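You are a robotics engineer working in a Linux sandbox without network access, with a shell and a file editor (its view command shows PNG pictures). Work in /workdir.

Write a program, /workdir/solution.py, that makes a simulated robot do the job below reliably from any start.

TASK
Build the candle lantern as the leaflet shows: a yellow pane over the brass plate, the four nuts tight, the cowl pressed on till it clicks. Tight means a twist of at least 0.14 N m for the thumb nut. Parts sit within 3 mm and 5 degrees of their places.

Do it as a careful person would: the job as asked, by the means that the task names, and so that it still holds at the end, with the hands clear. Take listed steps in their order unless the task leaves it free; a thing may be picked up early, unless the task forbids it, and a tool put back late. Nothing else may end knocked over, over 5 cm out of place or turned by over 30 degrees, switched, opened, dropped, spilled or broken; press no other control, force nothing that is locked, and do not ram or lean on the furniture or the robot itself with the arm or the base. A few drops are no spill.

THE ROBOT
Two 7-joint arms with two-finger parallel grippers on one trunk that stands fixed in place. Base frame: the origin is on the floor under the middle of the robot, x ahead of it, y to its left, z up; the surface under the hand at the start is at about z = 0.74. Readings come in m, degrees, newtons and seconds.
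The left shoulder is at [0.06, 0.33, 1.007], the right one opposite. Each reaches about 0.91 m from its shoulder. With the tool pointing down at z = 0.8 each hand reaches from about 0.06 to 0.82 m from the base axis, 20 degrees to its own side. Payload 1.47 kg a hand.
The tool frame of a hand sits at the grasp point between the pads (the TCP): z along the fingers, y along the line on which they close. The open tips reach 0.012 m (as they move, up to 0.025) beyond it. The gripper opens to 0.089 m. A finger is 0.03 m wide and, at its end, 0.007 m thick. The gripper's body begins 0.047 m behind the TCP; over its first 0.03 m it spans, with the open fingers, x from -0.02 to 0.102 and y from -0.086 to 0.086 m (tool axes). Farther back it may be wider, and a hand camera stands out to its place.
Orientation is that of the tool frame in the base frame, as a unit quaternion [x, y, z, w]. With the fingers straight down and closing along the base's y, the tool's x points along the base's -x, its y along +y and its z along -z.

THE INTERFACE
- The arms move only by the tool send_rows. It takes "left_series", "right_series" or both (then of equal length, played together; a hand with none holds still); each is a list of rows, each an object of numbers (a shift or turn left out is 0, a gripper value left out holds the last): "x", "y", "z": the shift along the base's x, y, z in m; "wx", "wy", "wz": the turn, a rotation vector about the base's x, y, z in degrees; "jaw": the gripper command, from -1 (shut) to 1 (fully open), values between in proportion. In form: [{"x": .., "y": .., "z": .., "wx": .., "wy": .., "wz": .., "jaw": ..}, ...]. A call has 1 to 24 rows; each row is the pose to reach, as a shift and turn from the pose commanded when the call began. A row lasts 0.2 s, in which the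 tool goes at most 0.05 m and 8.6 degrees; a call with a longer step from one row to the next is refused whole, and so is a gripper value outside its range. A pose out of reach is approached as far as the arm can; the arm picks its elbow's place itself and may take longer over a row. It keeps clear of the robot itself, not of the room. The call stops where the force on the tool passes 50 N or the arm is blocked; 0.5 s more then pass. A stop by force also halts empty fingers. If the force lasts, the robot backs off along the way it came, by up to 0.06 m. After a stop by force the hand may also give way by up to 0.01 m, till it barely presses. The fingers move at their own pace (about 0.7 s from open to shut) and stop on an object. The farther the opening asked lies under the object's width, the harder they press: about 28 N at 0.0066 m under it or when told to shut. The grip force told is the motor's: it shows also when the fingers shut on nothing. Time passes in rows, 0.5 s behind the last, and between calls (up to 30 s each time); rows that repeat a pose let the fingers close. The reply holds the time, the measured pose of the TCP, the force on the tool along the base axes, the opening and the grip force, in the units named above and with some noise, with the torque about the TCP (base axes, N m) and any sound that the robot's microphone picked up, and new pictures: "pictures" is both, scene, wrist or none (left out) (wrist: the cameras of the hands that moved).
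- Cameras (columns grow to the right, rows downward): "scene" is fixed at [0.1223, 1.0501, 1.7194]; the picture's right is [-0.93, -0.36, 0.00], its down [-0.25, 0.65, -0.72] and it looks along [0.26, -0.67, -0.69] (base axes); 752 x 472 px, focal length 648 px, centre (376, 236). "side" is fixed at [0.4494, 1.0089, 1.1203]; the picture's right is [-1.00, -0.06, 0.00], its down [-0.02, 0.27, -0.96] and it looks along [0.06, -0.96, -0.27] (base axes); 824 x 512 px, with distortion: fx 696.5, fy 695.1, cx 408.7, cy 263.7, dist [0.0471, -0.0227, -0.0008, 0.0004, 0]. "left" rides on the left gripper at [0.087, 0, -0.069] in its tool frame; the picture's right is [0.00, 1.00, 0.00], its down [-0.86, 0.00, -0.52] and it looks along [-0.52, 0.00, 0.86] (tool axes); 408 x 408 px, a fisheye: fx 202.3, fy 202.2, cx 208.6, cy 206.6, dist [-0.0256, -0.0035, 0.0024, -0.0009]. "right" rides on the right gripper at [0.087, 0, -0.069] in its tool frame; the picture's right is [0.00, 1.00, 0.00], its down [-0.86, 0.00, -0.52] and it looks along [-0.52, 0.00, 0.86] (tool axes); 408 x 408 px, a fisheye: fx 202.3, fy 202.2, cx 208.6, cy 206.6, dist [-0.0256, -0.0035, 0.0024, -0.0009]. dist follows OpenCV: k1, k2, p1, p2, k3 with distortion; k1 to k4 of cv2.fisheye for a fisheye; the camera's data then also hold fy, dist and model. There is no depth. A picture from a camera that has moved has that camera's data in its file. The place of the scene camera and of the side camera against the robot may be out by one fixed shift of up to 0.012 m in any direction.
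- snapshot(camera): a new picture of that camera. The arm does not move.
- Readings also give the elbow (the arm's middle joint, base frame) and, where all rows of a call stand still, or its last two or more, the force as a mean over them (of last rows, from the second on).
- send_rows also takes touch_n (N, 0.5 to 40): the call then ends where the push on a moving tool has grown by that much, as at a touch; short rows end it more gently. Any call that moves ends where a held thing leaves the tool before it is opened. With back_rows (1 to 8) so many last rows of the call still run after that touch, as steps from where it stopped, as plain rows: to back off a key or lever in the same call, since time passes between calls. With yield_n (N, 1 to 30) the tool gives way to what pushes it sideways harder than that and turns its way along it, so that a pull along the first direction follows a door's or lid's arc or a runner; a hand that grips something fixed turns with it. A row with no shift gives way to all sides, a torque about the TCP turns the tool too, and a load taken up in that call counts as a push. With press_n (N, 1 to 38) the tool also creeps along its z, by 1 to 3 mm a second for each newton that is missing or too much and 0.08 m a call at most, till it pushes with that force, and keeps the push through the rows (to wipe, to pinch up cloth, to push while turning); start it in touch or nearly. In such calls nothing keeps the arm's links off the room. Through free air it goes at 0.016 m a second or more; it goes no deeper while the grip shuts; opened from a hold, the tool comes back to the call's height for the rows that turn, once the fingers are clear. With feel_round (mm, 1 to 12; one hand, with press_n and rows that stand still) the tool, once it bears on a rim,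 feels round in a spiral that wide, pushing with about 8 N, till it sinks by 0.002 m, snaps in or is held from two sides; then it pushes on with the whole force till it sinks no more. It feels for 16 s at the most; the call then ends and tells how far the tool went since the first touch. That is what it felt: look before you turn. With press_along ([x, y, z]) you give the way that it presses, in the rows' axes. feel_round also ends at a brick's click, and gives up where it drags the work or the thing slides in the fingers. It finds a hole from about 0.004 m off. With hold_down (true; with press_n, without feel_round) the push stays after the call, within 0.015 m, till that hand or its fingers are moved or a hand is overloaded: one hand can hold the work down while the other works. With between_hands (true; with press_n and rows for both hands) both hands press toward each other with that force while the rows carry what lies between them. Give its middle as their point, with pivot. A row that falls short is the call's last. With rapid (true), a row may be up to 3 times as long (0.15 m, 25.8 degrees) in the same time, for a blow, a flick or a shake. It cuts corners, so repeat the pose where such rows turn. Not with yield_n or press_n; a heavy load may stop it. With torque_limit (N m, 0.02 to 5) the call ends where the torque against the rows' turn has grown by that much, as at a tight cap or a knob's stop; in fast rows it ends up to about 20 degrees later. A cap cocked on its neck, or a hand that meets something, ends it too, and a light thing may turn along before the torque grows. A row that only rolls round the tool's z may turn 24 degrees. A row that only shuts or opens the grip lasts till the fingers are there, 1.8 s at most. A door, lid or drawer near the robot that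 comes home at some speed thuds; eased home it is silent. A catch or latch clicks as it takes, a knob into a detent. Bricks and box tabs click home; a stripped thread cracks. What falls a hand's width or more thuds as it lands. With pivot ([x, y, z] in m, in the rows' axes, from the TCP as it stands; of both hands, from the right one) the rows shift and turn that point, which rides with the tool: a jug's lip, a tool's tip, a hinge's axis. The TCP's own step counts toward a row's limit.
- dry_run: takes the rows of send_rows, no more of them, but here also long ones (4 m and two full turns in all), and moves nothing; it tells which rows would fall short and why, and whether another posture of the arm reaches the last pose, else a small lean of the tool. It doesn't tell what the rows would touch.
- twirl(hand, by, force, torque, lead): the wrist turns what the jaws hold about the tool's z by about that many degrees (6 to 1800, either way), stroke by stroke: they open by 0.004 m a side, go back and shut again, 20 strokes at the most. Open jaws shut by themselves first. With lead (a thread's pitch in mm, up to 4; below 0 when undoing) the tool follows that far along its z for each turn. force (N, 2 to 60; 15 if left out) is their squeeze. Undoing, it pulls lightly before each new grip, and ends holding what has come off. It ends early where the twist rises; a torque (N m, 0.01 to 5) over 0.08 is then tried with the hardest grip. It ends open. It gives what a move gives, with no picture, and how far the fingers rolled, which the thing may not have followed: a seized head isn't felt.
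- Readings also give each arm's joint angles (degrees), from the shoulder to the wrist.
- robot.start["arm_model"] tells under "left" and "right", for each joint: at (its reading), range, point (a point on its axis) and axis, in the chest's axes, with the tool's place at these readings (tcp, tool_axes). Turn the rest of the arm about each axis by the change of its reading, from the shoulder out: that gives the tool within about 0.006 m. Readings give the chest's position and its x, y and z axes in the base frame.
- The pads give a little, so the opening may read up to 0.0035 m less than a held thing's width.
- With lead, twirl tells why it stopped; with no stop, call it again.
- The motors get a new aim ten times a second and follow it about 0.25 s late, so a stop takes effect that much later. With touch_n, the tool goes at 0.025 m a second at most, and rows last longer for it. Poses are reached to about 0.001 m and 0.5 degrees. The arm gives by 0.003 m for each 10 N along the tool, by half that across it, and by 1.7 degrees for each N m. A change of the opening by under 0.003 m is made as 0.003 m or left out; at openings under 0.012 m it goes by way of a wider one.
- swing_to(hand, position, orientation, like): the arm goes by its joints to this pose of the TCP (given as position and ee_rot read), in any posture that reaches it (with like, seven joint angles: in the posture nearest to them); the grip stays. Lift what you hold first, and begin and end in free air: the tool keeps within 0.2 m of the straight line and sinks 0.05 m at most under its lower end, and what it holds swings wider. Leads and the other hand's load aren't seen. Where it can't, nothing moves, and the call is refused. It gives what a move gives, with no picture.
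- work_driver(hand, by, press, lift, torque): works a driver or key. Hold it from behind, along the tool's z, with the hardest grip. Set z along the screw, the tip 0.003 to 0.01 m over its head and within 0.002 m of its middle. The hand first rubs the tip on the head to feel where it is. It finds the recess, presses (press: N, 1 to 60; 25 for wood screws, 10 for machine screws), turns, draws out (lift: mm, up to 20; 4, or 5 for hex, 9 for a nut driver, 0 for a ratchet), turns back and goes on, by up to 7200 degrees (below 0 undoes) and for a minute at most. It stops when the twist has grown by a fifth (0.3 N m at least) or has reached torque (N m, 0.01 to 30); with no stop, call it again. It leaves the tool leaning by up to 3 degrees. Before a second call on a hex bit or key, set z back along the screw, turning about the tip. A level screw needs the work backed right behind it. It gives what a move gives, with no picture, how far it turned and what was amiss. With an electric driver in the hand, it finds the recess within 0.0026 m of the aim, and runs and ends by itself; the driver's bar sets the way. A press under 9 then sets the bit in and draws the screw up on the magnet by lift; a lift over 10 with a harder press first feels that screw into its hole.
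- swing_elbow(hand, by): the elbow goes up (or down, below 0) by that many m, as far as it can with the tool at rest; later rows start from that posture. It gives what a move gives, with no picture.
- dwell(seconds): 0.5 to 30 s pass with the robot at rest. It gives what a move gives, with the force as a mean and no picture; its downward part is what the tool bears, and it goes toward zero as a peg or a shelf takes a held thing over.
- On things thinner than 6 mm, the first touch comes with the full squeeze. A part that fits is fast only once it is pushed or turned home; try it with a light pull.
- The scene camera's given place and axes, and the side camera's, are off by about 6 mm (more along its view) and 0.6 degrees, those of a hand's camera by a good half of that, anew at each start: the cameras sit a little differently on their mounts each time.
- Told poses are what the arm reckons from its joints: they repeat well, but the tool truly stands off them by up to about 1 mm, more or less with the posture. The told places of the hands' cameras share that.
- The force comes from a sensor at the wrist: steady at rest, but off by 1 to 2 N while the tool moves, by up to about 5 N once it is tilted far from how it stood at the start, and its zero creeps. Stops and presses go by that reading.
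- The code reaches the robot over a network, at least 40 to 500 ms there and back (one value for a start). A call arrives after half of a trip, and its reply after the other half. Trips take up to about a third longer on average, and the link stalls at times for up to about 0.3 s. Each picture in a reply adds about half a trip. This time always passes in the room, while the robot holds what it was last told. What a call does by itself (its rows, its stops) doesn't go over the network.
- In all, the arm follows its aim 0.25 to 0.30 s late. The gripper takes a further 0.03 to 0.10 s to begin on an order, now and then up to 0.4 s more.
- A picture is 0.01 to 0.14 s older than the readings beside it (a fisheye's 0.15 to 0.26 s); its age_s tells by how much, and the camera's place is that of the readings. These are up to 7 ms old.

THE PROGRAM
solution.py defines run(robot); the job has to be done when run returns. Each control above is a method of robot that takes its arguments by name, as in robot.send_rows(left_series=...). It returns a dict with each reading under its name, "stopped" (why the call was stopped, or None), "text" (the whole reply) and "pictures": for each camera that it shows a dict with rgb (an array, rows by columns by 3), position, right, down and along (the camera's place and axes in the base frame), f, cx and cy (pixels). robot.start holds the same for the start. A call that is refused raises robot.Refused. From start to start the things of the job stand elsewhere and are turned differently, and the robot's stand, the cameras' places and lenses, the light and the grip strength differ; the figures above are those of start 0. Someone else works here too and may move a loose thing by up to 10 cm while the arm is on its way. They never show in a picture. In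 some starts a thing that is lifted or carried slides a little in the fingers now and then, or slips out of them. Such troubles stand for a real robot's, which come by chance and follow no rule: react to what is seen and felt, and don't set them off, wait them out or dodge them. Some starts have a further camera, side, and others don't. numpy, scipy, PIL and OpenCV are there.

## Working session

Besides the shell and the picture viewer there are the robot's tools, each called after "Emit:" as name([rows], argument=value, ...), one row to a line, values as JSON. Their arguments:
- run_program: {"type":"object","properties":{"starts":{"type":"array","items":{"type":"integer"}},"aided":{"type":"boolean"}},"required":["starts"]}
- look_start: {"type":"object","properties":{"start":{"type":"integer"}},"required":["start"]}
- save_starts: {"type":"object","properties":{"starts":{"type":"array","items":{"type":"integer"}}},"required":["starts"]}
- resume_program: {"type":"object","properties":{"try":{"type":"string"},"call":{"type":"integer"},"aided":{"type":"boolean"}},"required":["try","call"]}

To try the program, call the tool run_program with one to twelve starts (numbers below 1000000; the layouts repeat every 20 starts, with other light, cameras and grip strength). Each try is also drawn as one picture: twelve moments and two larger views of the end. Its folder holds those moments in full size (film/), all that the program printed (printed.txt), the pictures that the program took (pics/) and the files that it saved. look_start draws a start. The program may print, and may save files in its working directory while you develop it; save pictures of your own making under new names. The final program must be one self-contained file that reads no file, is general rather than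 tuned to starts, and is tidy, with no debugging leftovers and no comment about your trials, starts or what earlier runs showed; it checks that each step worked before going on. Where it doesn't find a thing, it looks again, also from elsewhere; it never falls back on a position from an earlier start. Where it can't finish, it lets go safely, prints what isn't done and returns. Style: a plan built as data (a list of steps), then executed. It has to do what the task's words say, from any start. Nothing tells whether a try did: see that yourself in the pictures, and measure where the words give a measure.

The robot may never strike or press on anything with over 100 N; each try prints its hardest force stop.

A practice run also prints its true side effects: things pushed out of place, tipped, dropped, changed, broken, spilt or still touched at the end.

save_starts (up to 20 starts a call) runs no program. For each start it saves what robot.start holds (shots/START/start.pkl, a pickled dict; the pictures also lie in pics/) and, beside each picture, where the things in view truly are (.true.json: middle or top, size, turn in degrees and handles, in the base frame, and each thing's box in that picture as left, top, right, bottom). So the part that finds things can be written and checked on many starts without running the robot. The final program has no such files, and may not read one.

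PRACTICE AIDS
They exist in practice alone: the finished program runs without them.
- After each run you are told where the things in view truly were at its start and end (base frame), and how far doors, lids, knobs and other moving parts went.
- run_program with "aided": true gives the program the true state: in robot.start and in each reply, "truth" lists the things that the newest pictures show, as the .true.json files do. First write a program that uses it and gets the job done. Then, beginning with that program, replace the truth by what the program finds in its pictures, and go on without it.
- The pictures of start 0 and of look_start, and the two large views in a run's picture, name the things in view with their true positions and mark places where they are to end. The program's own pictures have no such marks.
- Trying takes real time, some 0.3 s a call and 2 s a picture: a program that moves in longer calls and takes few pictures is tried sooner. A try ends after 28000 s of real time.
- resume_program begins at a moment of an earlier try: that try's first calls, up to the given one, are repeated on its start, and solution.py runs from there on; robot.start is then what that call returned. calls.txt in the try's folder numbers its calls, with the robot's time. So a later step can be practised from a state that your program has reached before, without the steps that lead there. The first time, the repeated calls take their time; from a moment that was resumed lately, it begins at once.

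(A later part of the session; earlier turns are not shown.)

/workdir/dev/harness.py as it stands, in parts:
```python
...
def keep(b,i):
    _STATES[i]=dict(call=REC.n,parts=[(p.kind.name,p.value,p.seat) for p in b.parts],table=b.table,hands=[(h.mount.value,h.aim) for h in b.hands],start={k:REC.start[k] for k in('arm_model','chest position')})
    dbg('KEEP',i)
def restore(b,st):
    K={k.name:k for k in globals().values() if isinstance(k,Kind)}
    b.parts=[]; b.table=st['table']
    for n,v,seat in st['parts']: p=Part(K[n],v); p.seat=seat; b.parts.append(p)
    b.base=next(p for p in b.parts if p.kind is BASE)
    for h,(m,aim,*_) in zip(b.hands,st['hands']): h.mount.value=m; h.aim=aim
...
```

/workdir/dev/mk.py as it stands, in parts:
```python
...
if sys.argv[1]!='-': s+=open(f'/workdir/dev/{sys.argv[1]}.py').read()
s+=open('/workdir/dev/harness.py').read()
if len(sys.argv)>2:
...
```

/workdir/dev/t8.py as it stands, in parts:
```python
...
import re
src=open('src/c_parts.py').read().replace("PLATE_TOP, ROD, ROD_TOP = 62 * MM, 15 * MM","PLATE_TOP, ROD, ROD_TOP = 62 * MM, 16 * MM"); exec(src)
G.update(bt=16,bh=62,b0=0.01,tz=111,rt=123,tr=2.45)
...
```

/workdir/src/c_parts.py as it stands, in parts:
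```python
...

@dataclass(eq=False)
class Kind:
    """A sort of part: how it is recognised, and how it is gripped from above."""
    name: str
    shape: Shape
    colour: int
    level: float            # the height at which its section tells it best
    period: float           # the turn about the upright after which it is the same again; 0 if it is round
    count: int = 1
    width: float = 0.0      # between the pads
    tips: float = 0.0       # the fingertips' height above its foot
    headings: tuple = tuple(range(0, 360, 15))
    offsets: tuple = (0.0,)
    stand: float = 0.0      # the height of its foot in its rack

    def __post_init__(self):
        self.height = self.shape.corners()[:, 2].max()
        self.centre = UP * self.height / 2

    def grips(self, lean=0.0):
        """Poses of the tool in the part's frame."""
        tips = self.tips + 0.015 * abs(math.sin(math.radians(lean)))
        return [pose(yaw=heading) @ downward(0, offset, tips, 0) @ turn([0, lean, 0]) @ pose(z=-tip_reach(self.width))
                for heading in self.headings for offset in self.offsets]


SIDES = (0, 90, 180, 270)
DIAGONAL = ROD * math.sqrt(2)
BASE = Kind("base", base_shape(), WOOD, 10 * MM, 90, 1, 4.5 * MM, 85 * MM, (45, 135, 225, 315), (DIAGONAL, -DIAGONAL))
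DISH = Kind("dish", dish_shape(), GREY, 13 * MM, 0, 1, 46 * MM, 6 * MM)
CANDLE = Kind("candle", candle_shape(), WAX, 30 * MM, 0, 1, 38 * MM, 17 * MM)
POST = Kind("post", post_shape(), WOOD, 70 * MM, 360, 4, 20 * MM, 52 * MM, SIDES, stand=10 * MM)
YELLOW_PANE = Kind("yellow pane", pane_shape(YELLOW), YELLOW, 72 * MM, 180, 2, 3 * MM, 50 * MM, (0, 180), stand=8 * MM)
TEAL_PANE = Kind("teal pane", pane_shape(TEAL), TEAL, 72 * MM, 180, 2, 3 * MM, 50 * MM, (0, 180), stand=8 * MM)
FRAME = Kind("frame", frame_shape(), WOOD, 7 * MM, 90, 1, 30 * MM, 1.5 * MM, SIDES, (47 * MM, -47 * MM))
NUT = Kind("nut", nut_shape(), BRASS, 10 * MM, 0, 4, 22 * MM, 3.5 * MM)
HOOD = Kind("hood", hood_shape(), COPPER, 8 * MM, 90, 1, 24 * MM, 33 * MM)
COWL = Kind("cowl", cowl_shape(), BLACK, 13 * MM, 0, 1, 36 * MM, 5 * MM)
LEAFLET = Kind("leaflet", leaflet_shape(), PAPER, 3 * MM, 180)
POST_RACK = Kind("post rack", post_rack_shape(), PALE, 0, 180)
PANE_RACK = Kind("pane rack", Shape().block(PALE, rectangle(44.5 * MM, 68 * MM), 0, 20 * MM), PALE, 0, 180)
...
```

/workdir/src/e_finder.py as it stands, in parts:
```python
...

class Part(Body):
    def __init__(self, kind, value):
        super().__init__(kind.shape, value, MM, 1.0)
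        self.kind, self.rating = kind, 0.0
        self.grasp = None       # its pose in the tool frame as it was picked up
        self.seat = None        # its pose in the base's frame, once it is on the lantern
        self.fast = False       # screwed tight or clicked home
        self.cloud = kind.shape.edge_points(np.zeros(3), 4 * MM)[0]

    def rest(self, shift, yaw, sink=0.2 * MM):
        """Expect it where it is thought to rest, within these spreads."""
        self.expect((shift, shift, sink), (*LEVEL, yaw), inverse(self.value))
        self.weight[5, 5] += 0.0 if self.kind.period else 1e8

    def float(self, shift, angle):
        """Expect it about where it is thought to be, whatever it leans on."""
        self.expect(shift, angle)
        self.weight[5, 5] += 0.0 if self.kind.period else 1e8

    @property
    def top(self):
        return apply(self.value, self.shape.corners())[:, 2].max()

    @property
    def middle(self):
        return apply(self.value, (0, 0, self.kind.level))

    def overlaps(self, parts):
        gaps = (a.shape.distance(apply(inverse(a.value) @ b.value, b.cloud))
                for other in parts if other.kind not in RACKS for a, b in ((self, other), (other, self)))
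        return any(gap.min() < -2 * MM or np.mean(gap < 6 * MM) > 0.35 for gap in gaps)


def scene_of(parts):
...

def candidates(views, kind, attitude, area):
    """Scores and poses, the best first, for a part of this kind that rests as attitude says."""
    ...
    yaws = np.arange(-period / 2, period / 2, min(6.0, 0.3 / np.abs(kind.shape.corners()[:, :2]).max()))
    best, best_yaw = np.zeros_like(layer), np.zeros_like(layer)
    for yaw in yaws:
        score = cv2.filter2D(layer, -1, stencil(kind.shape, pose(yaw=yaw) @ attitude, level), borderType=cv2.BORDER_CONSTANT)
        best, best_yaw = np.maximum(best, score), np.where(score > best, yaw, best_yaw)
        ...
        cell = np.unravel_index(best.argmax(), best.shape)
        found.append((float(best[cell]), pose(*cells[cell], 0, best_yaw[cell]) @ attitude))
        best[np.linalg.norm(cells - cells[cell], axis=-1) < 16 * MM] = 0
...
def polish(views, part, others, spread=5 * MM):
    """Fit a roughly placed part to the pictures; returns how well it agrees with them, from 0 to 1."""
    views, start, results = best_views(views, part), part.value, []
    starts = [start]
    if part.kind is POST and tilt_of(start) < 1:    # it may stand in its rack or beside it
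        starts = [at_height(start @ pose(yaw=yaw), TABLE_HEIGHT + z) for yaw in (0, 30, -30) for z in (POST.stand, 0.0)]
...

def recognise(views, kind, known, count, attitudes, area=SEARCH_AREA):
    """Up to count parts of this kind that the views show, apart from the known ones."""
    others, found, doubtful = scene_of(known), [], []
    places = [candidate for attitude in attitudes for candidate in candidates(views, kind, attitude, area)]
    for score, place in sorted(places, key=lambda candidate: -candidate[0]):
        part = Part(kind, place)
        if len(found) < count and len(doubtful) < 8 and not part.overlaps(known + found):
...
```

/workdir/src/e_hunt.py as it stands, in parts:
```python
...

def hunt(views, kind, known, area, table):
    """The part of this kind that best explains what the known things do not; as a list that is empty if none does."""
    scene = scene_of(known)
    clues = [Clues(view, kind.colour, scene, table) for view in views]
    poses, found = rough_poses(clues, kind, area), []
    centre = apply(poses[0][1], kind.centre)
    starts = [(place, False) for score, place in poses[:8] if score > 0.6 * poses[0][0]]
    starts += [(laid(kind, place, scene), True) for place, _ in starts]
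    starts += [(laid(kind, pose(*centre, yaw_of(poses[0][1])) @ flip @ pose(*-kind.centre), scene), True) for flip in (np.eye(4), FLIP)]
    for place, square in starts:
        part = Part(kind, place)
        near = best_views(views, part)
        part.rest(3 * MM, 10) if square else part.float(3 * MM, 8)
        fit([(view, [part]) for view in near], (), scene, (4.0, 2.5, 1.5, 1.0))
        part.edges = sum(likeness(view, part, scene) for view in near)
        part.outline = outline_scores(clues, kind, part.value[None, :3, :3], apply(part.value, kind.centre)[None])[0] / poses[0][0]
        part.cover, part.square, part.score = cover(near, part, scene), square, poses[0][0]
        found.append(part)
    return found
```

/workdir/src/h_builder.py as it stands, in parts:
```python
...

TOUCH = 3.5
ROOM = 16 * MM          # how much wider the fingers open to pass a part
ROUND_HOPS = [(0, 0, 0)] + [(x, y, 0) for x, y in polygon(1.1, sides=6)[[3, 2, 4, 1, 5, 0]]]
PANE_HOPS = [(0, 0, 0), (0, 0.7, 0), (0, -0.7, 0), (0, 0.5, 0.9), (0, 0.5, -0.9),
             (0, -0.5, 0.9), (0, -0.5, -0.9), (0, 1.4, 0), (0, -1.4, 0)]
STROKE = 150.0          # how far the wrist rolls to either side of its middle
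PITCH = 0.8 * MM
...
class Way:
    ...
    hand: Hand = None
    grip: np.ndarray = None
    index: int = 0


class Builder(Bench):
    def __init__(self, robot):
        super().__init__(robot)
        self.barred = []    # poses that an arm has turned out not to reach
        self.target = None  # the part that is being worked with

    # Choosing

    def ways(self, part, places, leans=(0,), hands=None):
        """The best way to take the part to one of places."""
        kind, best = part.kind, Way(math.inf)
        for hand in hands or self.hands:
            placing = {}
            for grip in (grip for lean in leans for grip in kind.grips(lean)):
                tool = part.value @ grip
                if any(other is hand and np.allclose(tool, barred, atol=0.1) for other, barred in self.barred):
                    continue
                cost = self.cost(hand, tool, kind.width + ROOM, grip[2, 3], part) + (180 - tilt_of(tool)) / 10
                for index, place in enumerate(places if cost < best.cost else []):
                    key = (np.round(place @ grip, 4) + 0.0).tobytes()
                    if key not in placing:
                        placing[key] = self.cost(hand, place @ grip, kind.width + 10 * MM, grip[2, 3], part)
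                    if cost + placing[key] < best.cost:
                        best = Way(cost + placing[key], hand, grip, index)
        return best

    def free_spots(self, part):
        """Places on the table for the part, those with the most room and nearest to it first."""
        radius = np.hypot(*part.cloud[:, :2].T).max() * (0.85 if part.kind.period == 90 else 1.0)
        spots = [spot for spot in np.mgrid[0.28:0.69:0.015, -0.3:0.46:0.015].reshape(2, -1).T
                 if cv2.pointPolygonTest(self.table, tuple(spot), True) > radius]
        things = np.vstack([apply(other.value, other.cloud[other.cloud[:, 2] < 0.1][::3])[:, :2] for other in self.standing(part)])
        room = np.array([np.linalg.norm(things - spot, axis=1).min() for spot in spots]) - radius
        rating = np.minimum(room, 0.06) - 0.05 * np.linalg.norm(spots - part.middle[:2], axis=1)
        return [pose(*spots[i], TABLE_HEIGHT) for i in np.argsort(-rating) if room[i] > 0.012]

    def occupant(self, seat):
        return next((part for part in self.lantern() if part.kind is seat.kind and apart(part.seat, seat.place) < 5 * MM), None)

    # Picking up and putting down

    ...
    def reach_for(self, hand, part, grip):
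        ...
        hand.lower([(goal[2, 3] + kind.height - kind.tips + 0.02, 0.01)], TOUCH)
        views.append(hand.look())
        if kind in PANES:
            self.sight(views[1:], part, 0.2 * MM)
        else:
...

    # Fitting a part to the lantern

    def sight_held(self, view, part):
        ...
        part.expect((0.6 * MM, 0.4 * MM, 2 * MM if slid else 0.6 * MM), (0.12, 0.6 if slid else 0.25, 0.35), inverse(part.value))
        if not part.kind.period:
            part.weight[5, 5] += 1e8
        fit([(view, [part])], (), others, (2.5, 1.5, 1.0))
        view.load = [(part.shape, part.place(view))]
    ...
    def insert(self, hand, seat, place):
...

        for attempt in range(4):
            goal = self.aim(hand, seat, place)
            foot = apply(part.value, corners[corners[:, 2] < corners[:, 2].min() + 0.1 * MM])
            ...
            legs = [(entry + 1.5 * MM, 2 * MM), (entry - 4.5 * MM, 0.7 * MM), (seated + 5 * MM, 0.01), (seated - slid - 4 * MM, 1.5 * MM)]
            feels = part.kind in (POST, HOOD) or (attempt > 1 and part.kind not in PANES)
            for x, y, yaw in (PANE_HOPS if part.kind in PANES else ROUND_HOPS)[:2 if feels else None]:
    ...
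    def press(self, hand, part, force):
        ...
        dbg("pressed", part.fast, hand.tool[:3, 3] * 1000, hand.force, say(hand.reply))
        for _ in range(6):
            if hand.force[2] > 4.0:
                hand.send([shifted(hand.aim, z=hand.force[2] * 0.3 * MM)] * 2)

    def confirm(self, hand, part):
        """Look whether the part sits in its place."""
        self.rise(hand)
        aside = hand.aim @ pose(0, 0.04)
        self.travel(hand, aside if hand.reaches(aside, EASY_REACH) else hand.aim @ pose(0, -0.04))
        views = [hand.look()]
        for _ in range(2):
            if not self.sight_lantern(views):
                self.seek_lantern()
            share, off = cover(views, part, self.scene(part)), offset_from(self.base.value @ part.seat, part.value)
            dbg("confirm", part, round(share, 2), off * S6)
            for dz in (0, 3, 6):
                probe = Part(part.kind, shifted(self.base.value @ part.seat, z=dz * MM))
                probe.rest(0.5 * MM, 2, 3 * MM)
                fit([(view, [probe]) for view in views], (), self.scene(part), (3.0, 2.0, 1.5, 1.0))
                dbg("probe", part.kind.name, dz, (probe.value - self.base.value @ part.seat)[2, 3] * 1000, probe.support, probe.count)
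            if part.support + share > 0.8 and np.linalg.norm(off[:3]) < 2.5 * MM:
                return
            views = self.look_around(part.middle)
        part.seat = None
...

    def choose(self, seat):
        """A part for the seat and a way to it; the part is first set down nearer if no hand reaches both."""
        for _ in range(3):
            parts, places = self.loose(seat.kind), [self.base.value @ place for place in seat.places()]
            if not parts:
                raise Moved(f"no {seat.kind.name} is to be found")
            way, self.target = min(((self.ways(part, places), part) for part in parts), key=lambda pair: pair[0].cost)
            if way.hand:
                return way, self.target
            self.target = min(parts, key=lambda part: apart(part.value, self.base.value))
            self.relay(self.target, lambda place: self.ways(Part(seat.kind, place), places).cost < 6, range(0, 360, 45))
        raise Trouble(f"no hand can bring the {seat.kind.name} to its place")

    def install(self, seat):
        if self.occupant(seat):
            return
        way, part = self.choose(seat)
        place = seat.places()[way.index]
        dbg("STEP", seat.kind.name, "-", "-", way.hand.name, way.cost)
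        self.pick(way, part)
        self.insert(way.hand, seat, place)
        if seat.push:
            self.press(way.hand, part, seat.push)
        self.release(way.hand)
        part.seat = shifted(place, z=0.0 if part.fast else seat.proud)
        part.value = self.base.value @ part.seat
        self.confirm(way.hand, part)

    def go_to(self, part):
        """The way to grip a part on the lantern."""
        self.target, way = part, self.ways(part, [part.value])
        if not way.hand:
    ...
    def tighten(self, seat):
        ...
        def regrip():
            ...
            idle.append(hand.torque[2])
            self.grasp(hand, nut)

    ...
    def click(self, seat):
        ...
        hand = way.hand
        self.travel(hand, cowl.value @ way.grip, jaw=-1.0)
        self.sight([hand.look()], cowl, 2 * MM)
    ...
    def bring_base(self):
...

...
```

```bash
cd /workdir && python - <<'E'
exec(open('dev/ed.py').read())
sub('a_geometry.py','''def wrap(angle''','''def lean_of(tool):
    return 180.0 - tilt_of(tool)


def unleaned(tool):
    return downward(*tool[:3, 3], yaw_of(tool))


def drawn_back(tool, distance):
    return tool @ pose(z=-distance)


def wrap(angle''')
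between('c_parts.py','@dataclass(eq=False)\nclass Kind','LEAFLET = ','''@dataclass(eq=False)
class Grip:
    """A pose of the tool in the frame of a part."""
    place: np.ndarray
    width: float            # between the pads
    room: float = 16 * MM   # how much wider the fingers open to pass the part
    doubt: float = 0.0      # counts against it when a grip is chosen


ROUND, SIDES = tuple(range(0, 360, 15)), (0, 90, 180, 270)
SIDEWAYS = turn([0, -90, 0])


def grips_round(tips, width, headings, *more):
    """The grips whose fingertips have the pose tips, turned about the part's axis."""
    return [Grip(pose(yaw=heading) @ drawn_back(tips, tip_reach(width)), width, *more) for heading in headings]


def side_grips(width, waist, digs, headings=ROUND, room=12 * MM):
    """Grips that leave the part free above its waist; the fingertips pass its axis by one of digs, best by the first."""
    return [grip for rank, dig in enumerate(digs) for grip in
            grips_round(pose(-dig * MM, 0, waist * MM - 15 * MM) @ SIDEWAYS @ pose(yaw=180), width * MM, headings, room, 3.0 * rank)]


def foot_grips(width, waist, headings=ROUND):
    return grips_round(pose(z=waist * MM), width * MM, headings)


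@dataclass(eq=False)
class Kind:
    """A sort of part: how it is recognised, and how it is gripped."""
    name: str
    shape: Shape
    colour: int
    level: float            # the height at which its section tells it best
    period: float           # the turn about the upright after which it is the same again; 0 if it is round
    count: int = 1
    width: float = 0.0      # between the pads
    tips: float = 0.0       # the fingertips' height above its foot
    headings: tuple = ROUND
    offsets: tuple = (0.0,)
    stand: float = 0.0      # the height of its foot in its rack
    waist: float = 0.0      # the height that parts the fingers of two hands when one gives it to the other
    odd_grips: list = ()    # for when it lies on its side or upside down
    flip_axis: tuple = ()   # half a turn about this axis leaves it the same

    def __post_init__(self):
        self.height = self.shape.corners()[:, 2].max()
        self.centre = UP * self.height / 2
        self.flips = [np.eye(4)]
        if self.flip_axis:
            self.flips.append(pose(*self.centre) @ turn(180 * unit(np.array(self.flip_axis))) @ pose(*-self.centre))

    def grips(self, lean=0.0, above=0.0):
        """Its grips from above, with the fingertips no lower than above."""
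        tips = max(above, self.tips) + 0.015 * abs(math.sin(math.radians(lean)))
        return [grip for offset in self.offsets
                for grip in grips_round(downward(0, offset, tips, 0) @ turn([0, lean, 0]), self.width, self.headings)]


DIAGONAL = ROD * math.sqrt(2)
PANE = dict(level=72 * MM, period=180, count=2, width=3 * MM, tips=50 * MM, headings=(0, 180), stand=8 * MM,
            waist=48 * MM, flip_axis=(0, 1, 0),
            odd_grips=[*side_grips(78.8, 48, (7, 2.8), (90, 270), 7 * MM), *side_grips(78.8, 28, (7, 2.8), (90, 270), 7 * MM),
                       *side_grips(3, 46, (-15, -28), (0, 180))])
BASE = Kind("base", base_shape(), WOOD, 10 * MM, 90, 1, 4.5 * MM, 85 * MM, (45, 135, 225, 315), (DIAGONAL, -DIAGONAL))
DISH = Kind("dish", dish_shape(), GREY, 13 * MM, 0, 1, 46 * MM, 6 * MM,
            waist=7.5 * MM, odd_grips=side_grips(46, 7.5, (10,)) + foot_grips(46, 7.5))
CANDLE = Kind("candle", candle_shape(), WAX, 30 * MM, 0, 1, 38 * MM, 17 * MM,
              waist=21 * MM, odd_grips=side_grips(38, 21, (12, 5)) + foot_grips(38, 21))
POST = Kind("post", post_shape(), WOOD, 70 * MM, 360, 4, 20 * MM, 52 * MM, SIDES, stand=10 * MM, waist=48 * MM, flip_axis=(1, 1, 0),
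            odd_grips=side_grips(20, 48, (7, 0), SIDES) + side_grips(20, 22, (7, 0), SIDES))
YELLOW_PANE = Kind("yellow pane", pane_shape(YELLOW), YELLOW, **PANE)
TEAL_PANE = Kind("teal pane", pane_shape(TEAL), TEAL, **PANE)
FRAME = Kind("frame", frame_shape(), WOOD, 7 * MM, 90, 1, 30 * MM, 1.5 * MM, SIDES, (47 * MM, -47 * MM), flip_axis=(1, 1, 0),
             odd_grips=grips_round(pose(36 * MM, 0, 5 * MM) @ SIDEWAYS @ pose(yaw=90), 10 * MM, SIDES))
NUT = Kind("nut", nut_shape(), BRASS, 10 * MM, 0, 4, 22 * MM, 3.5 * MM,
           waist=8.5 * MM, odd_grips=side_grips(22, 8.5, (7,)) + foot_grips(22, 8.5))
HOOD = Kind("hood", hood_shape(), COPPER, 8 * MM, 90, 1, 24 * MM, 33 * MM,
            waist=18 * MM, odd_grips=side_grips(70, 18, (0, -15), SIDES) + foot_grips(70, 18, SIDES))
COWL = Kind("cowl", cowl_shape(), BLACK, 13 * MM, 0, 1, 36 * MM, 5 * MM,
            waist=12 * MM, odd_grips=side_grips(36, 12, (7, 3)) + foot_grips(36, 12))
''')
between('e_finder.py','class Part(Body)','    def overlaps','''class Part(Body):
    def __init__(self, kind, value):
        super().__init__(kind.shape, value, MM, 1.0)
        self.kind, self.rating = kind, 0.0
        self.views = []         # the pictures in which it was last found
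        self.grasp = None       # its pose in the tool frame as it was picked up
        self.seat = None        # its pose in the base's frame, once it is on the lantern
        self.fast = False       # screwed tight or clicked home
        self.cloud = kind.shape.edge_points(np.zeros(3), 4 * MM)[0]

    def expect(self, shift, angle, axes=np.eye(4)):
        super().expect(shift, angle, axes)
        self.weight[5, 5] += 1e8 * self.shape.round

    def rest(self, shift, yaw, sink=0.2 * MM):
        """Expect it where it is thought to rest, within these spreads."""
        self.expect((shift, shift, sink), (*LEVEL, yaw), inverse(self.value))

    @property
    def top(self):
        return apply(self.value, self.shape.corners())[:, 2].max()

    @property
    def middle(self):
        return apply(self.value, self.kind.centre)

    @property
    def astray(self):
        """Whether it is anything but upright on the table or in its rack."""
        height = self.value[2, 3] - TABLE_HEIGHT
        return tilt_of(self.value) > 2.5 or min(abs(height), abs(height - self.kind.stand)) > 2.5 * MM

''')
sub('e_finder.py','''        super().__init__(kind.shape, value, MM, 1.0)
        self.kind, self.rating = kind, 0.0
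''','''        self.kind, self.rating = kind, 0.0
        super().__init__(kind.shape, value, MM, 1.0)
''','''        self.weight[5, 5] += 1e8 * self.shape.round''','''        self.weight[5, 5] += 0.0 if self.kind.period else 1e8      # the turn of a round part does not show''')
between('e_finder.py','def candidates','    best, best_yaw = np.zeros_like','''def candidates(views, kind, height, area):
    """Scores and poses, the best first, for a part of this kind that stands at this height."""
    cells, layer = evidence(views, kind.colour, area, height + kind.level)
    period = 90 if kind is POST else kind.period or 1
    yaws = np.arange(-period / 2, period / 2, min(6.0, 0.3 / np.abs(kind.shape.corners()[:, :2]).max()))
''')
sub('e_finder.py','stencil(kind.shape, pose(yaw=yaw) @ attitude, level)','stencil(kind.shape, pose(yaw=yaw), kind.level)','pose(*cells[cell], 0, best_yaw[cell]) @ attitude','pose(*cells[cell], height, best_yaw[cell])',
'def recognise(views, kind, known, count, attitudes, area=SEARCH_AREA):\n    """Up to count parts','def recognise(views, kind, known, count):\n    """Up to count upright parts',
'''    places = [candidate for attitude in attitudes for candidate in candidates(views, kind, attitude, area)]
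    for score, place in sorted(places, key=lambda candidate: -candidate[0]):
''','''    for score, place in candidates(views, kind, TABLE_HEIGHT + kind.stand, SEARCH_AREA):
''','''    if part.kind is POST and tilt_of(start) < 1:    # it may''','''    if part.kind is POST and not part.astray:       # it may''',
'''    views, start, results = best_views(views, part), part.value, []
''','''    part.views, views, start, results = views, best_views(views, part), part.value, []
''')
between('e_hunt.py','def hunt',None,'''def hunt(views, kind, known, area, table):
    """The part of this kind that best explains what the known things do not, with a rating from 0 to 1."""
    scene = scene_of(known)
    clues = [Clues(view, kind.colour, scene, table) for view in views]
    poses = rough_poses(clues, kind, area)
    best, centre, yaw = max(poses[0][0], 1.0), apply(poses[0][1], kind.centre), yaw_of(poses[0][1])
    leaning = [place for score, place in poses[:8] if score > 0.6 * best]
    square = [laid(kind, place, scene) for place in [*leaning, downward(*centre, yaw) @ pose(*-kind.centre)]]
    found = []
    for starts, odds in ((leaning, 0.9), (square, 0.96), ([pose(*centre[:2], TABLE_HEIGHT + kind.stand, yaw)], 1.0)):
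        for part in (Part(kind, place) for place in starts):
            part.expect(3 * MM, 8) if starts is leaning else part.rest(3 * MM, 10)
            part.views = best_views(views, part, 6)
            fit([(view, [part]) for view in part.views], (), scene, (4.0, 2.5, 1.5, 1.0))
            share = outline_scores(clues, kind, part.value[None, :3, :3], part.middle[None])[0] / best
            part.rating = odds * part.support * np.clip(share, 0.0, 1.0) ** 0.4
            found.append(part)
    part = max(found, key=lambda part: part.rating)
    part.value = min((part.value @ flip for flip in kind.flips), key=tilt_of)
    if not kind.period and 10 < tilt_of(part.value) < 170:      # its x axis is to point up
        part.value = part.value @ pose(yaw=math.degrees(math.atan2(part.value[2, 1], part.value[2, 0])))
    dbg("NOTE hunt", part, "tilt", round(tilt_of(part.value)), round(part.rating, 2), round(best, 1), cover(part.views, part, scene))
    return part
''')
# hand
sub('f_hand.py','''class Dropped(Trouble):
    """The part has left the fingers."""


class Moved(Trouble):
    """A part is not where it was thought to be."""
''','''class Lost(Trouble):
    """A part is not where it was thought to be; spot is where to look for it first."""

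    def __init__(self, message, part=None, spot=None):
        super().__init__(message)
        self.part, self.spot = part, part.middle if part and spot is None else spot
''','''        if self.held and (self.gap < 0.5 * self.held.kind.width or "left the tool" in (self.stopped or "")):
            dbg("DROP", self.held.kind.name, self.gap, self.tool[:3, 3])
            raise Dropped(f"the {self.held.kind.name} slipped out of the fingers")
''','''        if self.held and (self.gap < 0.5 * self.span or "left the tool" in (self.stopped or "")):
            dbg("DROP", self.held.kind.name, self.gap, self.tool[:3, 3])
            part, self.held = self.held, None
            raise Lost(f"the {part.kind.name} slipped out of the fingers", part, self.tool[:3, 3])
''','''        self.held, self.heard = None, ""
''','''        self.held, self.span, self.heard = None, 0.0, ""       # span is the width of what it holds
''','''        goal = at_height(path[-1], self.tool[2, 3]) if self.stopped and "touch_n" in options else path[-1]
''','''        goal = at_height(path[-1], self.tool[2, 3]) if self.stopped and "touch_n" in options else path[-1]
''','''    def lower(self, legs, touch):''','''    def advance(self, goal, pace):
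        """Go to goal along the fingers, until a touch; returns by how much the hand falls short."""
        self.send(self.line(self.aim, goal, pace) + [goal], touch_n=TOUCH)
        return (inverse(self.tool) @ goal)[2, 3]

    def lower(self, legs, touch):''','''OPEN = 0.089
''','''OPEN, TOUCH = 0.089, 3.5
''')
# bench
between('g_bench.py','ON_TABLE = ','def area_around','\n\n')
between('g_bench.py','def attitudes','class Bench','')
sub('g_bench.py','''        self.parts, self.base, self.overview = [], None, []
        self.table = None       # an outline inside which there is surely table
''','''        self.parts, self.base = [], None
        self.table = SEARCH_AREA
        self.field = None       # an outline round the kit as it was laid out
''')
between('g_bench.py','    def clearance','    def park','''    def clearance(self, tool, gap, *without):
        """The room between the gripper and the table or the things on it, up to 30 mm."""
        gripper = gripper_shape(gap)
        corners = apply(tool, gripper.corners())
        room = [0.03, 20 * (corners[:, 2].min() - TABLE_HEIGHT)]
        for part in self.standing(*without):
            if part.kind is LEAFLET:
                room.append(part.shape.distance(apply(inverse(part.value), corners)).min() - 8 * MM)
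            elif apart(part.value, tool) < 0.35:
                local = apply(inverse(tool) @ part.value, part.cloud)
                room.append(gripper.distance(local[np.hypot(local[:, 0], local[:, 1]) < 0.14]).min(initial=1.0))
                if corners[:, 2].min() < part.top and room[-1] < 0.07:
                    room.append(part.shape.distance(apply(inverse(part.value), corners)).min())
        return min(room)

    def travel_height(self, below=0.025):
        """The height of the TCP at which what hangs this far below it clears everything."""
        tops = [part.top for part in self.standing() if part.kind is not LEAFLET]
        return max(tops + [TABLE_HEIGHT + 0.1]) + 0.03 + below

    def cost(self, hand, tool, gap, below, *without):
        """How awkward it is to come down to this pose, at the last along the fingers; infinite if it cannot be done."""
        near = drawn_back(tool, 0.05)
        above = at_height(near, max(tool[2, 3], self.travel_height(below)))
        if not (hand.reaches(tool) and hand.reaches(above)):
            return math.inf
        room = math.inf
        for stage in (tool, near, above):
            room = min(room, self.clearance(stage, gap, *without))
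            if room < 0.6 * MM:
                return math.inf
        roll = abs(hand.roll(tool)) / 120
        return 0.01 / room + 0.2 * roll + roll ** 4 + max(0.0, hand.stretch(above) - 0.6) / 0.02 + lean_of(tool) / 10

    def other(self, hand):
        return self.hands[hand is self.hands[0]]

    def rise(self, hand):
        height = self.travel_height(hand.hanging())
        if hand.tool[2, 3] < height - 3 * MM:
            hand.move(at_height(hand.aim, height))

    def travel(self, hand, goal, jaw=None):
        """Bring the hand to where it is over goal and clear of everything, with the other hand out of the way."""
        self.park(self.other(hand))
        self.cross(hand, at_height(goal, max(self.travel_height(hand.hanging(goal)), goal[2, 3])), jaw)

    def cross(self, hand, goal, jaw=None):
        """Go over everything to goal. A hand that leans far is only turned while upright, or its wrist would flip."""
        self.rise(hand)
        if lean_of(hand.aim) > 30 and abs(wrap(yaw_of(goal) - yaw_of(hand.aim))) > 10:
            hand.move(unleaned(hand.aim))
        hand.raise_elbow()
        if lean_of(goal) > 30 and abs(wrap(yaw_of(goal) - yaw_of(hand.aim))) > 10:
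            hand.move(unleaned(goal), jaw=jaw)
        hand.move(goal, jaw=jaw)

''')
sub('g_bench.py','''                views.append(hand.look())
        self.overview = views
''','''                views.append(hand.look())
''','self.travel(hand, downward(x, y, SURVEY_HEIGHT, yaw))','self.travel(hand, downward(x, y, SURVEY_HEIGHT, yaw), jaw=1.0)',
'''                self.travel(hand, tool)
                return [hand.look()]''','''                self.travel(hand, tool, None if hand.held else 1.0)
                return [hand.look()]''',
'''    def look_around(self, spot, distance=0.14):
        return [view for bearing in (180, 270, 0, 90) for view in self.look_from(spot, bearing, distance)]
''','''    def look_around(self, spot, distance=0.14, first=180):
        return [view for bearing in SIDES for view in self.look_from(spot, first + bearing, distance)]
''','candidates(views, kind, ON_TABLE, SEARCH_AREA)','candidates(views, kind, TABLE_HEIGHT, SEARCH_AREA)','self.find_missing(views, SEARCH_AREA)','self.find_missing(views)',
'''        self.parts = find_leaflet(views) + self.loose(*KIT)
''','''        self.parts, self.table = find_leaflet(views) + self.loose(*KIT), find_table(views)
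''','''        self.base = self.loose(BASE)[0]
        self.base.seat = np.eye(4)
''','','self.table = cv2.convexHull','self.field = cv2.convexHull',
'''        return [kind for kind in KIT if sum(part.kind is kind for part in self.parts) < kind.count]

    def find_missing(self, views, area):
        for kind in self.missing():
            count = kind.count - sum(part.kind is kind for part in self.parts)
            self.parts += recognise(views, kind, self.standing(), count, attitudes(kind), area)
''','''        """The kind of each part that is not accounted for."""
        return [kind for kind in KIT for _ in range(kind.count - sum(part.kind is kind for part in self.parts))]

    def find_missing(self, views):
        for kind in dict.fromkeys(self.missing()):
            self.parts += recognise(views, kind, self.standing(), self.missing().count(kind))
''','''            attitude, area = shifted(ON_TABLE, z=slab.seat[2, 3]), area_around(self.base.middle, distance + 0.1)
            for _, place in candidates(views, slab.kind, attitude, area)[:4]:''','''            area = area_around(self.base.middle, distance + 0.1)
            for _, place in candidates(views, slab.kind, TABLE_HEIGHT + slab.seat[2, 3], area)[:4]:''',
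'(tilt, tilt, twist if part.kind.period else 0.01)','(tilt, tilt, twist)')
between('g_bench.py','    def seek(self',None,'''    def review(self, views, area):
        """Bring what is known about the things in the area up to date, and forget those that are no longer there."""
        def shown(part):
            return np.all((area[0] < part.middle[:2]) & (part.middle[:2] < area[1])) and len(best_views(views, part)) > 1

        if self.base and shown(self.base) and not self.sight_lantern(views):
            self.seek_lantern()
        for part in filter(shown, self.loose(*KIT)):
            if polish(views, part, self.scene(part), 3 * MM) < LIKELY or part.support < 0.4:
                dbg("gone", part)
                self.parts.remove(part)

    def seek(self, spot):
        """Look round spot, and then over the whole table, until every part is accounted for."""
        for area in ([] if spot is None else [area_around(spot, 0.2)]) + [self.table]:
            views = self.survey() if area is self.table else self.look_around(spot)
            self.review(views, area)
            for kind in self.missing():
                part = hunt(views, kind, self.standing(), area, self.table)
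                if part.rating > 0.1:
                    closer = part.views[:4] + self.look_around(part.middle, 0.11, 135)
                    part = hunt(closer, kind, self.standing(), area_around(part.middle, 0.1), self.table)
                    self.parts += [part] if part.rating > 0.38 else []
            for post in self.loose(POST):
                self.find_grooves(post.views, post)
            if not self.missing():
                return
''')
sub('h_builder.py','''TOUCH = 3.5
ROOM = 16 * MM          # how much wider the fingers open to pass a part
''','','''PANE_HOPS = [(0, 0, 0), (0, 0.7, 0), (0, -0.7, 0), (0, 0.5, 0.9), (0, 0.5, -0.9),
             (0, -0.5, 0.9), (0, -0.5, -0.9), (0, 1.4, 0), (0, -1.4, 0)]
''','''PANE_HOPS = [(0, 0, 0), (0, 0.7, 0), (0, -0.7, 0), (0, 0, 1), (0, 0, -1), (2, 0, 0), (-2, 0, 0)]
MEETING = np.array([0.43, -0.1, 0.98])      # where one hand gives a part to the other
''','    grip: np.ndarray = None\n','    grip: Grip = None\n')
between('h_builder.py','class Builder','    # Fitting a part','''class Builder(Bench):
    def __init__(self, robot):
        super().__init__(robot)
        self.barred = []    # a hand and a pose, for each grip that has failed

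    # Choosing

    def reach_cost(self, hand, part, grip):
        tool = part.value @ grip.place
        if lean_of(tool) > 46 or any(other is hand and np.allclose(tool[:3, :3], barred[:3, :3], atol=0.15)
                                     and math.dist(tool[:3, 3], barred[:3, 3]) < 8 * MM for other, barred in self.barred):
            return math.inf
        return grip.doubt + self.cost(hand, tool, grip.width + grip.room, max(0.025, grip.place[2, 3]), part)

    def ways(self, part, places, leans=(0,)):
        """The best way to take the part to one of places."""
        best = Way(math.inf)
        for hand in self.hands:
            placing = {}
            for grip in (grip for lean in leans for grip in part.kind.grips(lean)):
                cost = self.reach_cost(hand, part, grip)
                for index, tool in enumerate(place @ grip.place for place in places if cost < best.cost):
                    key = (np.round(tool, 4) + 0.0).tobytes()
                    if key not in placing:
                        placing[key] = self.cost(hand, tool, grip.width + 10 * MM, grip.place[2, 3], part)
                    if cost + placing[key] < best.cost:
                        best = Way(cost + placing[key], hand, grip, index)
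        return best

    def any_way(self, part):
        """The best way to take hold of a part however it lies; its frame is flipped to suit."""
        kind, value, ways = part.kind, part.value, []
        for part.value in (value @ flip for flip in kind.flips):
            for hand, grip in itertools.product(self.hands, [*kind.grips(), *kind.odd_grips]):
                ways.append((Way(self.reach_cost(hand, part, grip) + 3 * (grip in kind.odd_grips), hand, grip), part.value))
        way, part.value = min(ways, key=lambda pair: pair[0].cost)
        return way

    def free_spots(self, part, radius, near):
        """Places on the table for the part, those with the most room and nearest to near first."""
        spots = [spot for spot in np.mgrid[0.28:0.69:0.015, -0.3:0.46:0.015].reshape(2, -1).T
                 if cv2.pointPolygonTest(self.field, tuple(spot), True) > radius]
        things = np.vstack([apply(other.value, other.cloud[other.cloud[:, 2] < 0.1][::3])[:, :2] for other in self.standing(part)])
        room = np.array([np.linalg.norm(things - spot, axis=1).min() for spot in spots]) - radius
        rating = np.minimum(room, 0.06) - 0.05 * np.linalg.norm(spots - near[:2], axis=1)
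        return [pose(*spots[i], TABLE_HEIGHT) for i in np.argsort(-rating) if room[i] > 0.012]

    def occupant(self, seat):
        return next((part for part in self.lantern() if part.kind is seat.kind and apart(part.seat, seat.place) < 5 * MM), None)

    # Picking up and putting down

    def sight(self, views, part, spread):
        """Fit the part to pictures taken on the way to it."""
        if part.seat is not None:
            if not self.sight_lantern(views):
                raise Lost("the lantern is not where it was", spot=part.middle)
            return
        before = part.middle
        part.rest(spread, spread / MM, 0.5 * MM)
        self.refine(views, [part], reaches=(7.0, 4.0, 2.5, 1.5, 1.0))
        share = cover(views[-1:], part, self.scene(part))
        dbg("sight", part, round(share, 2), (part.middle - before) * 1000)
        if not (part.support > 0.4 and share > 0.1 and part.support + share > 0.9):
            raise Lost(f"the {part.kind.name} is not where it was", part, before)

    def look_beside(self, hand, tool, distance, jaw=None):
        """A picture from over this pose of the tool, but to one side, so that the fingers do not hide what is there."""
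        tools = [at_height(unleaned(tool), self.travel_height()) @ pose(0, side * distance) for side in (1, -1)]
        self.travel(hand, min(tools, key=lambda tool: (not hand.reaches(tool), self.clearance(tool, OPEN) < 0.01, hand.stretch(tool))), jaw)
        return hand.look()

    def reach_for(self, hand, part, grip):
        """Bring the open fingers round the part, looking twice on the way."""
        flat = part.kind in PANES and grip.width < 5 * MM       # the camera will see it edge on
        depth = tip_reach(grip.width) - apply(inverse(grip.place), part.shape.corners())[:, 2].min()

        def short_of_it(distance):
            return drawn_back(part.value @ grip.place, distance)

        views = [self.look_beside(hand, short_of_it(0.0), 0.1 if flat else 0.04, jaw_for(grip.width + grip.room))]
        self.sight(views, part, 4 * MM)
        self.travel(hand, short_of_it(depth + 0.02))
        hand.lower([(short_of_it(depth + 0.02)[2, 3], 0.01)], TOUCH)
        views.append(hand.look())
        self.sight(views, part, MM if flat else 2 * MM)
        if part.kind is POST and not part.astray:
            before = part.value
            self.find_grooves(part.views + views, part)
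            if not np.allclose(part.value, before):
                raise Trouble("the post's grooves face another way")
        hand.move(short_of_it(depth + 0.012), 0.01)
        if hand.advance(short_of_it(0.0), 0.01) > 2.5 * MM:
            hand.move(short_of_it(depth + 0.012), 0.01)
            raise Lost(f"the fingers met something on the way to the {part.kind.name}", part)

    def grasp(self, hand, part, grip):
        hand.shut()
        dbg("shut", hand.gap, hand.force)
        if abs(hand.gap + 0.5 * MM - grip.width) > min(3 * MM, 0.5 * grip.width):
            hand.open(grip.width + grip.room)
            raise Lost(f"the {part.kind.name} is not between the fingers", part, hand.tool[:3, 3])

    def take(self, hand, part, grip, place):
        """Shut the fingers on the part, which is at place; the pads centre it and square it up."""
        self.grasp(hand, part, grip)
        off = offset_from(hand.tool, place @ grip.place) * [1, 0, 1, 0, 1, 0]
        part.grasp = part.value = nudged(np.eye(4), off) @ inverse(grip.place)
        part.held, hand.held, hand.span = True, part, grip.width

    def pick(self, way, part):
        hand, tool, astray = way.hand, part.value @ way.grip.place, part.astray
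        try:
            self.reach_for(hand, part, way.grip)
            self.take(hand, part, way.grip, part.value)
        except Trouble as trouble:
            if astray or isinstance(trouble, OutOfReach):
                self.barred.append((hand, tool))
            raise
        dbg("LIFT", part.kind.name, hand.reply["t"], hand.tool[:3, 3])
        hand.move(drawn_back(hand.aim, 0.02), 0.007)
        self.rise(hand)

    def release(self, hand):
        part = hand.held
        part.value, part.held, hand.held = hand.tool @ part.value, False, None
        hand.open(hand.span + 10 * MM)

    def put_down(self, hand, goal):
        """Set the held part on the table, where it stands if the tool is at goal and it has not slid."""
        part = hand.held
        self.travel(hand, goal)
        hand.lower([(goal[2, 3] + 0.025, 0.01), (goal[2, 3] - 8 * MM, 1.5 * MM)], TOUCH)
        dbg("put down, short", (hand.tool[2, 3] - goal[2, 3]) * 1000)
        if not hand.stopped or hand.tool[2, 3] - goal[2, 3] > 0.04:
            raise Trouble(f"the {part.kind.name} does not come down on the table")
        self.release(hand)
        part.value = goal @ part.grasp
        self.rise(hand)
        self.seek(part.middle)

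    def set_aside(self, hand):
        """Stand the held part on a free spot; if it is not held from its top, lay it there."""
        part = hand.held
        tool = inverse(part.grasp) if tilt_of(part.grasp) > 135 else FLIP
        points = apply(tool @ part.grasp, part.cloud)
        for spot in self.free_spots(part, 0.85 * np.hypot(*points[:, :2].T).max(), hand.tool[:3, 3]):
            goals = [spot @ pose(z=-points[:, 2].min(), yaw=yaw) @ tool for yaw in range(0, 360, 30)]
            costs = [self.cost(hand, goal, hand.span + 0.02, goal[2, 3] - TABLE_HEIGHT) for goal in goals]
            if min(costs) < 4:
                return self.put_down(hand, goals[np.argmin(costs)])
        raise Trouble(f"there is no room for the {part.kind.name}")

    def relay(self, part, suits, turns):
        """Set the part down elsewhere on the table, at a spot that suits what is to follow."""
        for spot in self.free_spots(part, 0.85 * np.hypot(*part.cloud[:, :2].T).max(), part.middle):
            places = [spot @ pose(yaw=yaw_of(part.value) + yaw) for yaw in turns]
            if suits(places[0]):
                way = self.ways(part, places)
                if way.cost > 4:
                    way = self.ways(part, places, (0, 12, -12, 24, -24))
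                if way.hand:
                    dbg("RELAY", part.kind.name, way.hand.name, way.cost, lean_of(way.grip.place), spot[:2, 3])
                    self.pick(way, part)
                    return self.put_down(way.hand, places[way.index] @ inverse(part.grasp))
        raise Trouble(f"the {part.kind.name} cannot be brought within reach")

    # Putting a fallen part back on its feet

    def hand_over(self, giver):
        """Give a part that is held by its side or its foot to the other hand, which takes it from its top."""
        part, kind, taker = giver.held, giver.held.kind, self.other(giver)
        lean = 90 if tilt_of(part.value) < 45 else 45

        def leaned(hand, yaw):
            return turn([-hand.side * lean, 0, 0]) @ downward(0, 0, 0, hand.side * yaw)

        tool, part.value = next((leaned(giver, yaw), part.value @ flip) for yaw in (90, 180, -90) for flip in kind.flips
                                if (leaned(giver, yaw) @ part.value @ flip)[:3, 2] @ leaned(taker, 0)[:3, 2] < -0.9
                                and inverse(part.value @ flip)[2, 3] < kind.centre[2] + 3 * MM)
        self.travel(giver, shifted(tool, *(MEETING - apply(tool @ part.value, UP * kind.waist))))
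        place, camera = giver.tool @ part.value, leaned(taker, 90 if lean == 90 else -90)[:3, 0] + [0.05, 0, 0]
        grip = max(kind.grips(above=kind.waist + 1.2 * MM), key=lambda grip: (place @ grip.place)[:3, 0] @ camera)
        goal, empty = place @ grip.place, taker
        self.cross(taker, drawn_back(goal, 0.12), jaw_for(grip.width + 8 * MM))
        try:
            taker.move(drawn_back(goal, kind.height - kind.waist + 0.01), 0.02)
            taker.advance(drawn_back(goal, 6 * MM), 5 * MM)
            short = taker.advance(goal, MM)
            dbg("NOTE over", kind.name, short * 1000, taker.force, bool(taker.stopped))
            if taker.stopped:
                taker.send([drawn_back(taker.aim, MM)] * 2)
            self.take(taker, part, grip, place)
            giver.held, empty = None, giver
            giver.open(giver.span + 10 * MM)
        finally:
            empty.move(drawn_back(empty.aim, 0.12), 0.02)
            self.park(empty)
        return taker

    def tidy(self):
        """Stand each part that has fallen over, or onto something, on the table again; the highest first."""
        for _ in range(6):
            part = max((part for part in self.loose(*KIT) if part.astray), key=lambda part: part.middle[2], default=None)
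            if not part:
                return
            way = self.any_way(part)
            dbg("NOTE tidy", part, way.cost, way.hand.name, round(tilt_of(way.grip.place)), round(lean_of(part.value @ way.grip.place)))
            if way.cost == math.inf:
                raise Trouble(f"the {part.kind.name} cannot be taken up")
            self.pick(way, part)
            self.set_aside(self.hand_over(way.hand) if way.grip in part.kind.odd_grips else way.hand)
        raise Trouble("a part does not stay on its feet")

''')
sub('h_builder.py','''        if not part.kind.period:
            part.weight[5, 5] += 1e8
''','','for attempt in range(4):\n            goal = self.aim','for attempt in range(2 if part.kind in PANES else 4):\n            goal = self.aim',
'(attempt > 1 and part.kind not in PANES)','attempt > 1')
between('h_builder.py','    def confirm','    def choose','''    def confirm(self, hand, part):
        """Look whether the part sits in its place; if that is not plain at once, from all sides."""
        views = [self.look_beside(hand, hand.aim, 0.04)]
        if not self.sight_lantern(views):
            self.seek_lantern()
        share = cover(views, part, self.scene(part))
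        dbg("confirm", part, round(share, 2), offset_from(self.base.value @ part.seat, part.value) * S6)
        if part.support > 0.55 and part.support + share > 0.8:
            return
        views = self.look_around(part.middle)
        self.sight_lantern(views)
        part.expect(3 * MM, 4)
        self.refine(views, [part])
        off = offset_from(self.base.value @ part.seat, part.value)
        dbg("NOTE confirm", part, off * S6)
        if part.support < 0.4 or np.linalg.norm(off[:3]) > 2.8 * MM or np.degrees(np.linalg.norm(off[3:])) > 4:
            raise Lost(f"the {part.kind.name} is not in its place", part)

''')
sub('h_builder.py','''raise Moved(f"no {seat.kind.name} is to be found")
            way, self.target = min(''','''raise Lost(f"no {seat.kind.name} is to be found")
            way, part = min(''','''                return way, self.target
            self.target = min(parts, key=lambda part: apart(part.value, self.base.value))
            self.relay(self.target, lambda''','''                return way, part
            part = min(parts, key=lambda part: apart(part.value, self.base.value))
            self.relay(part, lambda''','self.target, way = part, self.ways(part, [part.value])','way = self.ways(part, [part.value])',
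'self.grasp(hand, nut)','self.grasp(hand, nut, way.grip)','self.travel(hand, cowl.value @ way.grip, jaw','self.travel(hand, cowl.value @ way.grip.place, jaw','at_height(cowl.value @ way.grip, cowl','at_height(cowl.value @ way.grip.place, cowl')
between('h_builder.py','        self.target = self.base','    def carry_out','''        for _ in range(3):
            if BASE in self.missing():
                raise Lost("the base is not to be found")
            base = next(part for part in self.parts if part.kind is BASE)
            if suits(base.value, FULL_REACH - 5 * MM) and not base.astray:
                self.base, base.seat = base, np.eye(4)
                return self.find_plate(base.views)
            self.relay(base, suits, (0,))
        raise Trouble("the base does not stay within reach")

    # Getting over a trouble

    def recover(self, trouble):
        """Free the hands, and find out afresh what has changed."""
        lost = isinstance(trouble, Lost)
        if lost and trouble.part in self.parts and not any(hand.held is trouble.part for hand in self.hands):
            self.parts.remove(trouble.part)
        for hand in self.hands:
            self.rise(hand)
            if hand.held:
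                self.set_aside(hand)
        if lost:
            self.seek(trouble.spot)

''')
sub('h_builder.py','''                    self.recover(trouble)
''','''                    self.recover(trouble)
                self.tidy()
''','for _ in range(6):\n            try:','for _ in range(8):\n            try:')
E
python - <<'E'
s=open('/workdir/dev/harness.py').read()
s=s.replace("table=b.table,","table=b.table,field=b.field,").replace("b.table=st['table']","b.table=st['table']; b.field=st['field']").replace("b.base=next(p for p in b.parts if p.kind is BASE)","b.base=next((p for p in b.parts if p.kind is BASE and p.seat is not None),None)")
open('/workdir/dev/harness.py','w').write(s)
E
cat > dev/t36.py <<'E'
"""which of the fallen parts can be gripped"""
exec(open('/workdir/dev/t31.py').read().split("if __name__")[0])
class R:
    def __init__(s,L): s.start=L[0][2]
for s in (60,62,63,65,66,67,68,69):
    L=load(f'020_start{s}'); S=states(f'020_start{s}'); b=Builder(R(L)); extra=[]; out=[]
    for n,k,ids,key,F,E in pickle.load(open(f'/tmp/hunt_{s}.pkl','rb')):
        p=Part(KINDS[k],F[0][0]); 
        if not p.kind.period and 10<tilt_of(p.value)<170: p.value=p.value@pose(yaw=math.degrees(math.atan2(p.value[2,1],p.value[2,0])))
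        if F[0][4]>0.45:
            b.parts=[Part(KINDS[a],v) for a,v,_ in S[key]['parts']]+[p]; t=tilt_of(p.value); w=b.any_way(p)
            out.append(f"{n} {k[:4]} t{t:.0f}: "+(f"{w.cost:.0f} w{w.grip.width*1000:.0f} l{lean_of(p.value@w.grip.place):.0f}" if w.cost<99 else 'NONE'))
    print(s,' | '.join(out))
E
time python dev/t36.py
```

```text
60 84 post t84: NONE | 106 post t90: 5 w20 l0 | 127 post t90: 7 w20 l0 | 152 post t0: 1 w20 l0 | 174 yell t135: NONE | 194 yell t0: NONE | 215 teal t127: NONE | 235 teal t76: 7 w79 l14 | 255 fram t8: 1 w30 l8
62 512 fram t0: 0 w30 l0 | 544 nut t132: 8 w22 l42 | 600 hood t0: 0 w24 l0
63 88 post t0: 1 w20 l0 | 180 fram t8: 2 w30 l8 | 219 nut t90: 4 w22 l0 | 252 hood t0: 0 w24 l0
65 85 post t90: NONE | 107 post t0: 1 w20 l0 | 133 post t0: 2 w20 l0 | 155 post t0: 0 w20 l0 | 178 yell t90: 9 w79 l0 | 202 yell t148: NONE | 227 fram t0: 0 w30 l0 | 254 nut t0: 0 w22 l0 | 293 nut t180: 4 w22 l0 | 315 nut t90: 7 w22 l0 | 337 hood t0: 0 w24 l0
66 204 yell t91: NONE | 228 yell t103: NONE | 249 teal t116: 7 w79 l26 | 297 fram t0: 0 w30 l0 | 394 hood t0: 0 w24 l0 | 418 cowl t158: 6 w36 l22
67 40 dish t0: 11 w46 l0 | 63 cand t90: 4 w38 l0 | 85 post t82: 5 w20 l8 | 109 post t90: 5 w20 l0 | 134 post t0: 2 w20 l0 | 155 post t0: 0 w20 l0 | 176 yell t60: 7 w3 l30 | 196 yell t94: NONE | 218 teal t79: NONE | 238 teal t111: 6 w79 l21 | 262 fram t12: 2 w30 l12 | 287 nut t47: NONE | 332 nut t113: 8 w22 l23 | 365 hood t0: 0 w24 l0
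68 302 fram t0: 0 w30 l0 | 326 nut t0: 1 w22 l0 | 349 nut t90: NONE | 372 nut t91: NONE | 442 cowl t123: 10 w36 l36
69 83 post t28: NONE | 104 post t90: NONE | 126 post t78: NONE | 148 post t101: NONE | 174 yell t4: 1 w3 l4 | 194 teal t0: 1 w3 l0 | 214 teal t96: 5 w79 l10 | 236 fram t8: 1 w30 l8
real	0m5.071s
user	0m4.484s
sys	0m0.418s
```

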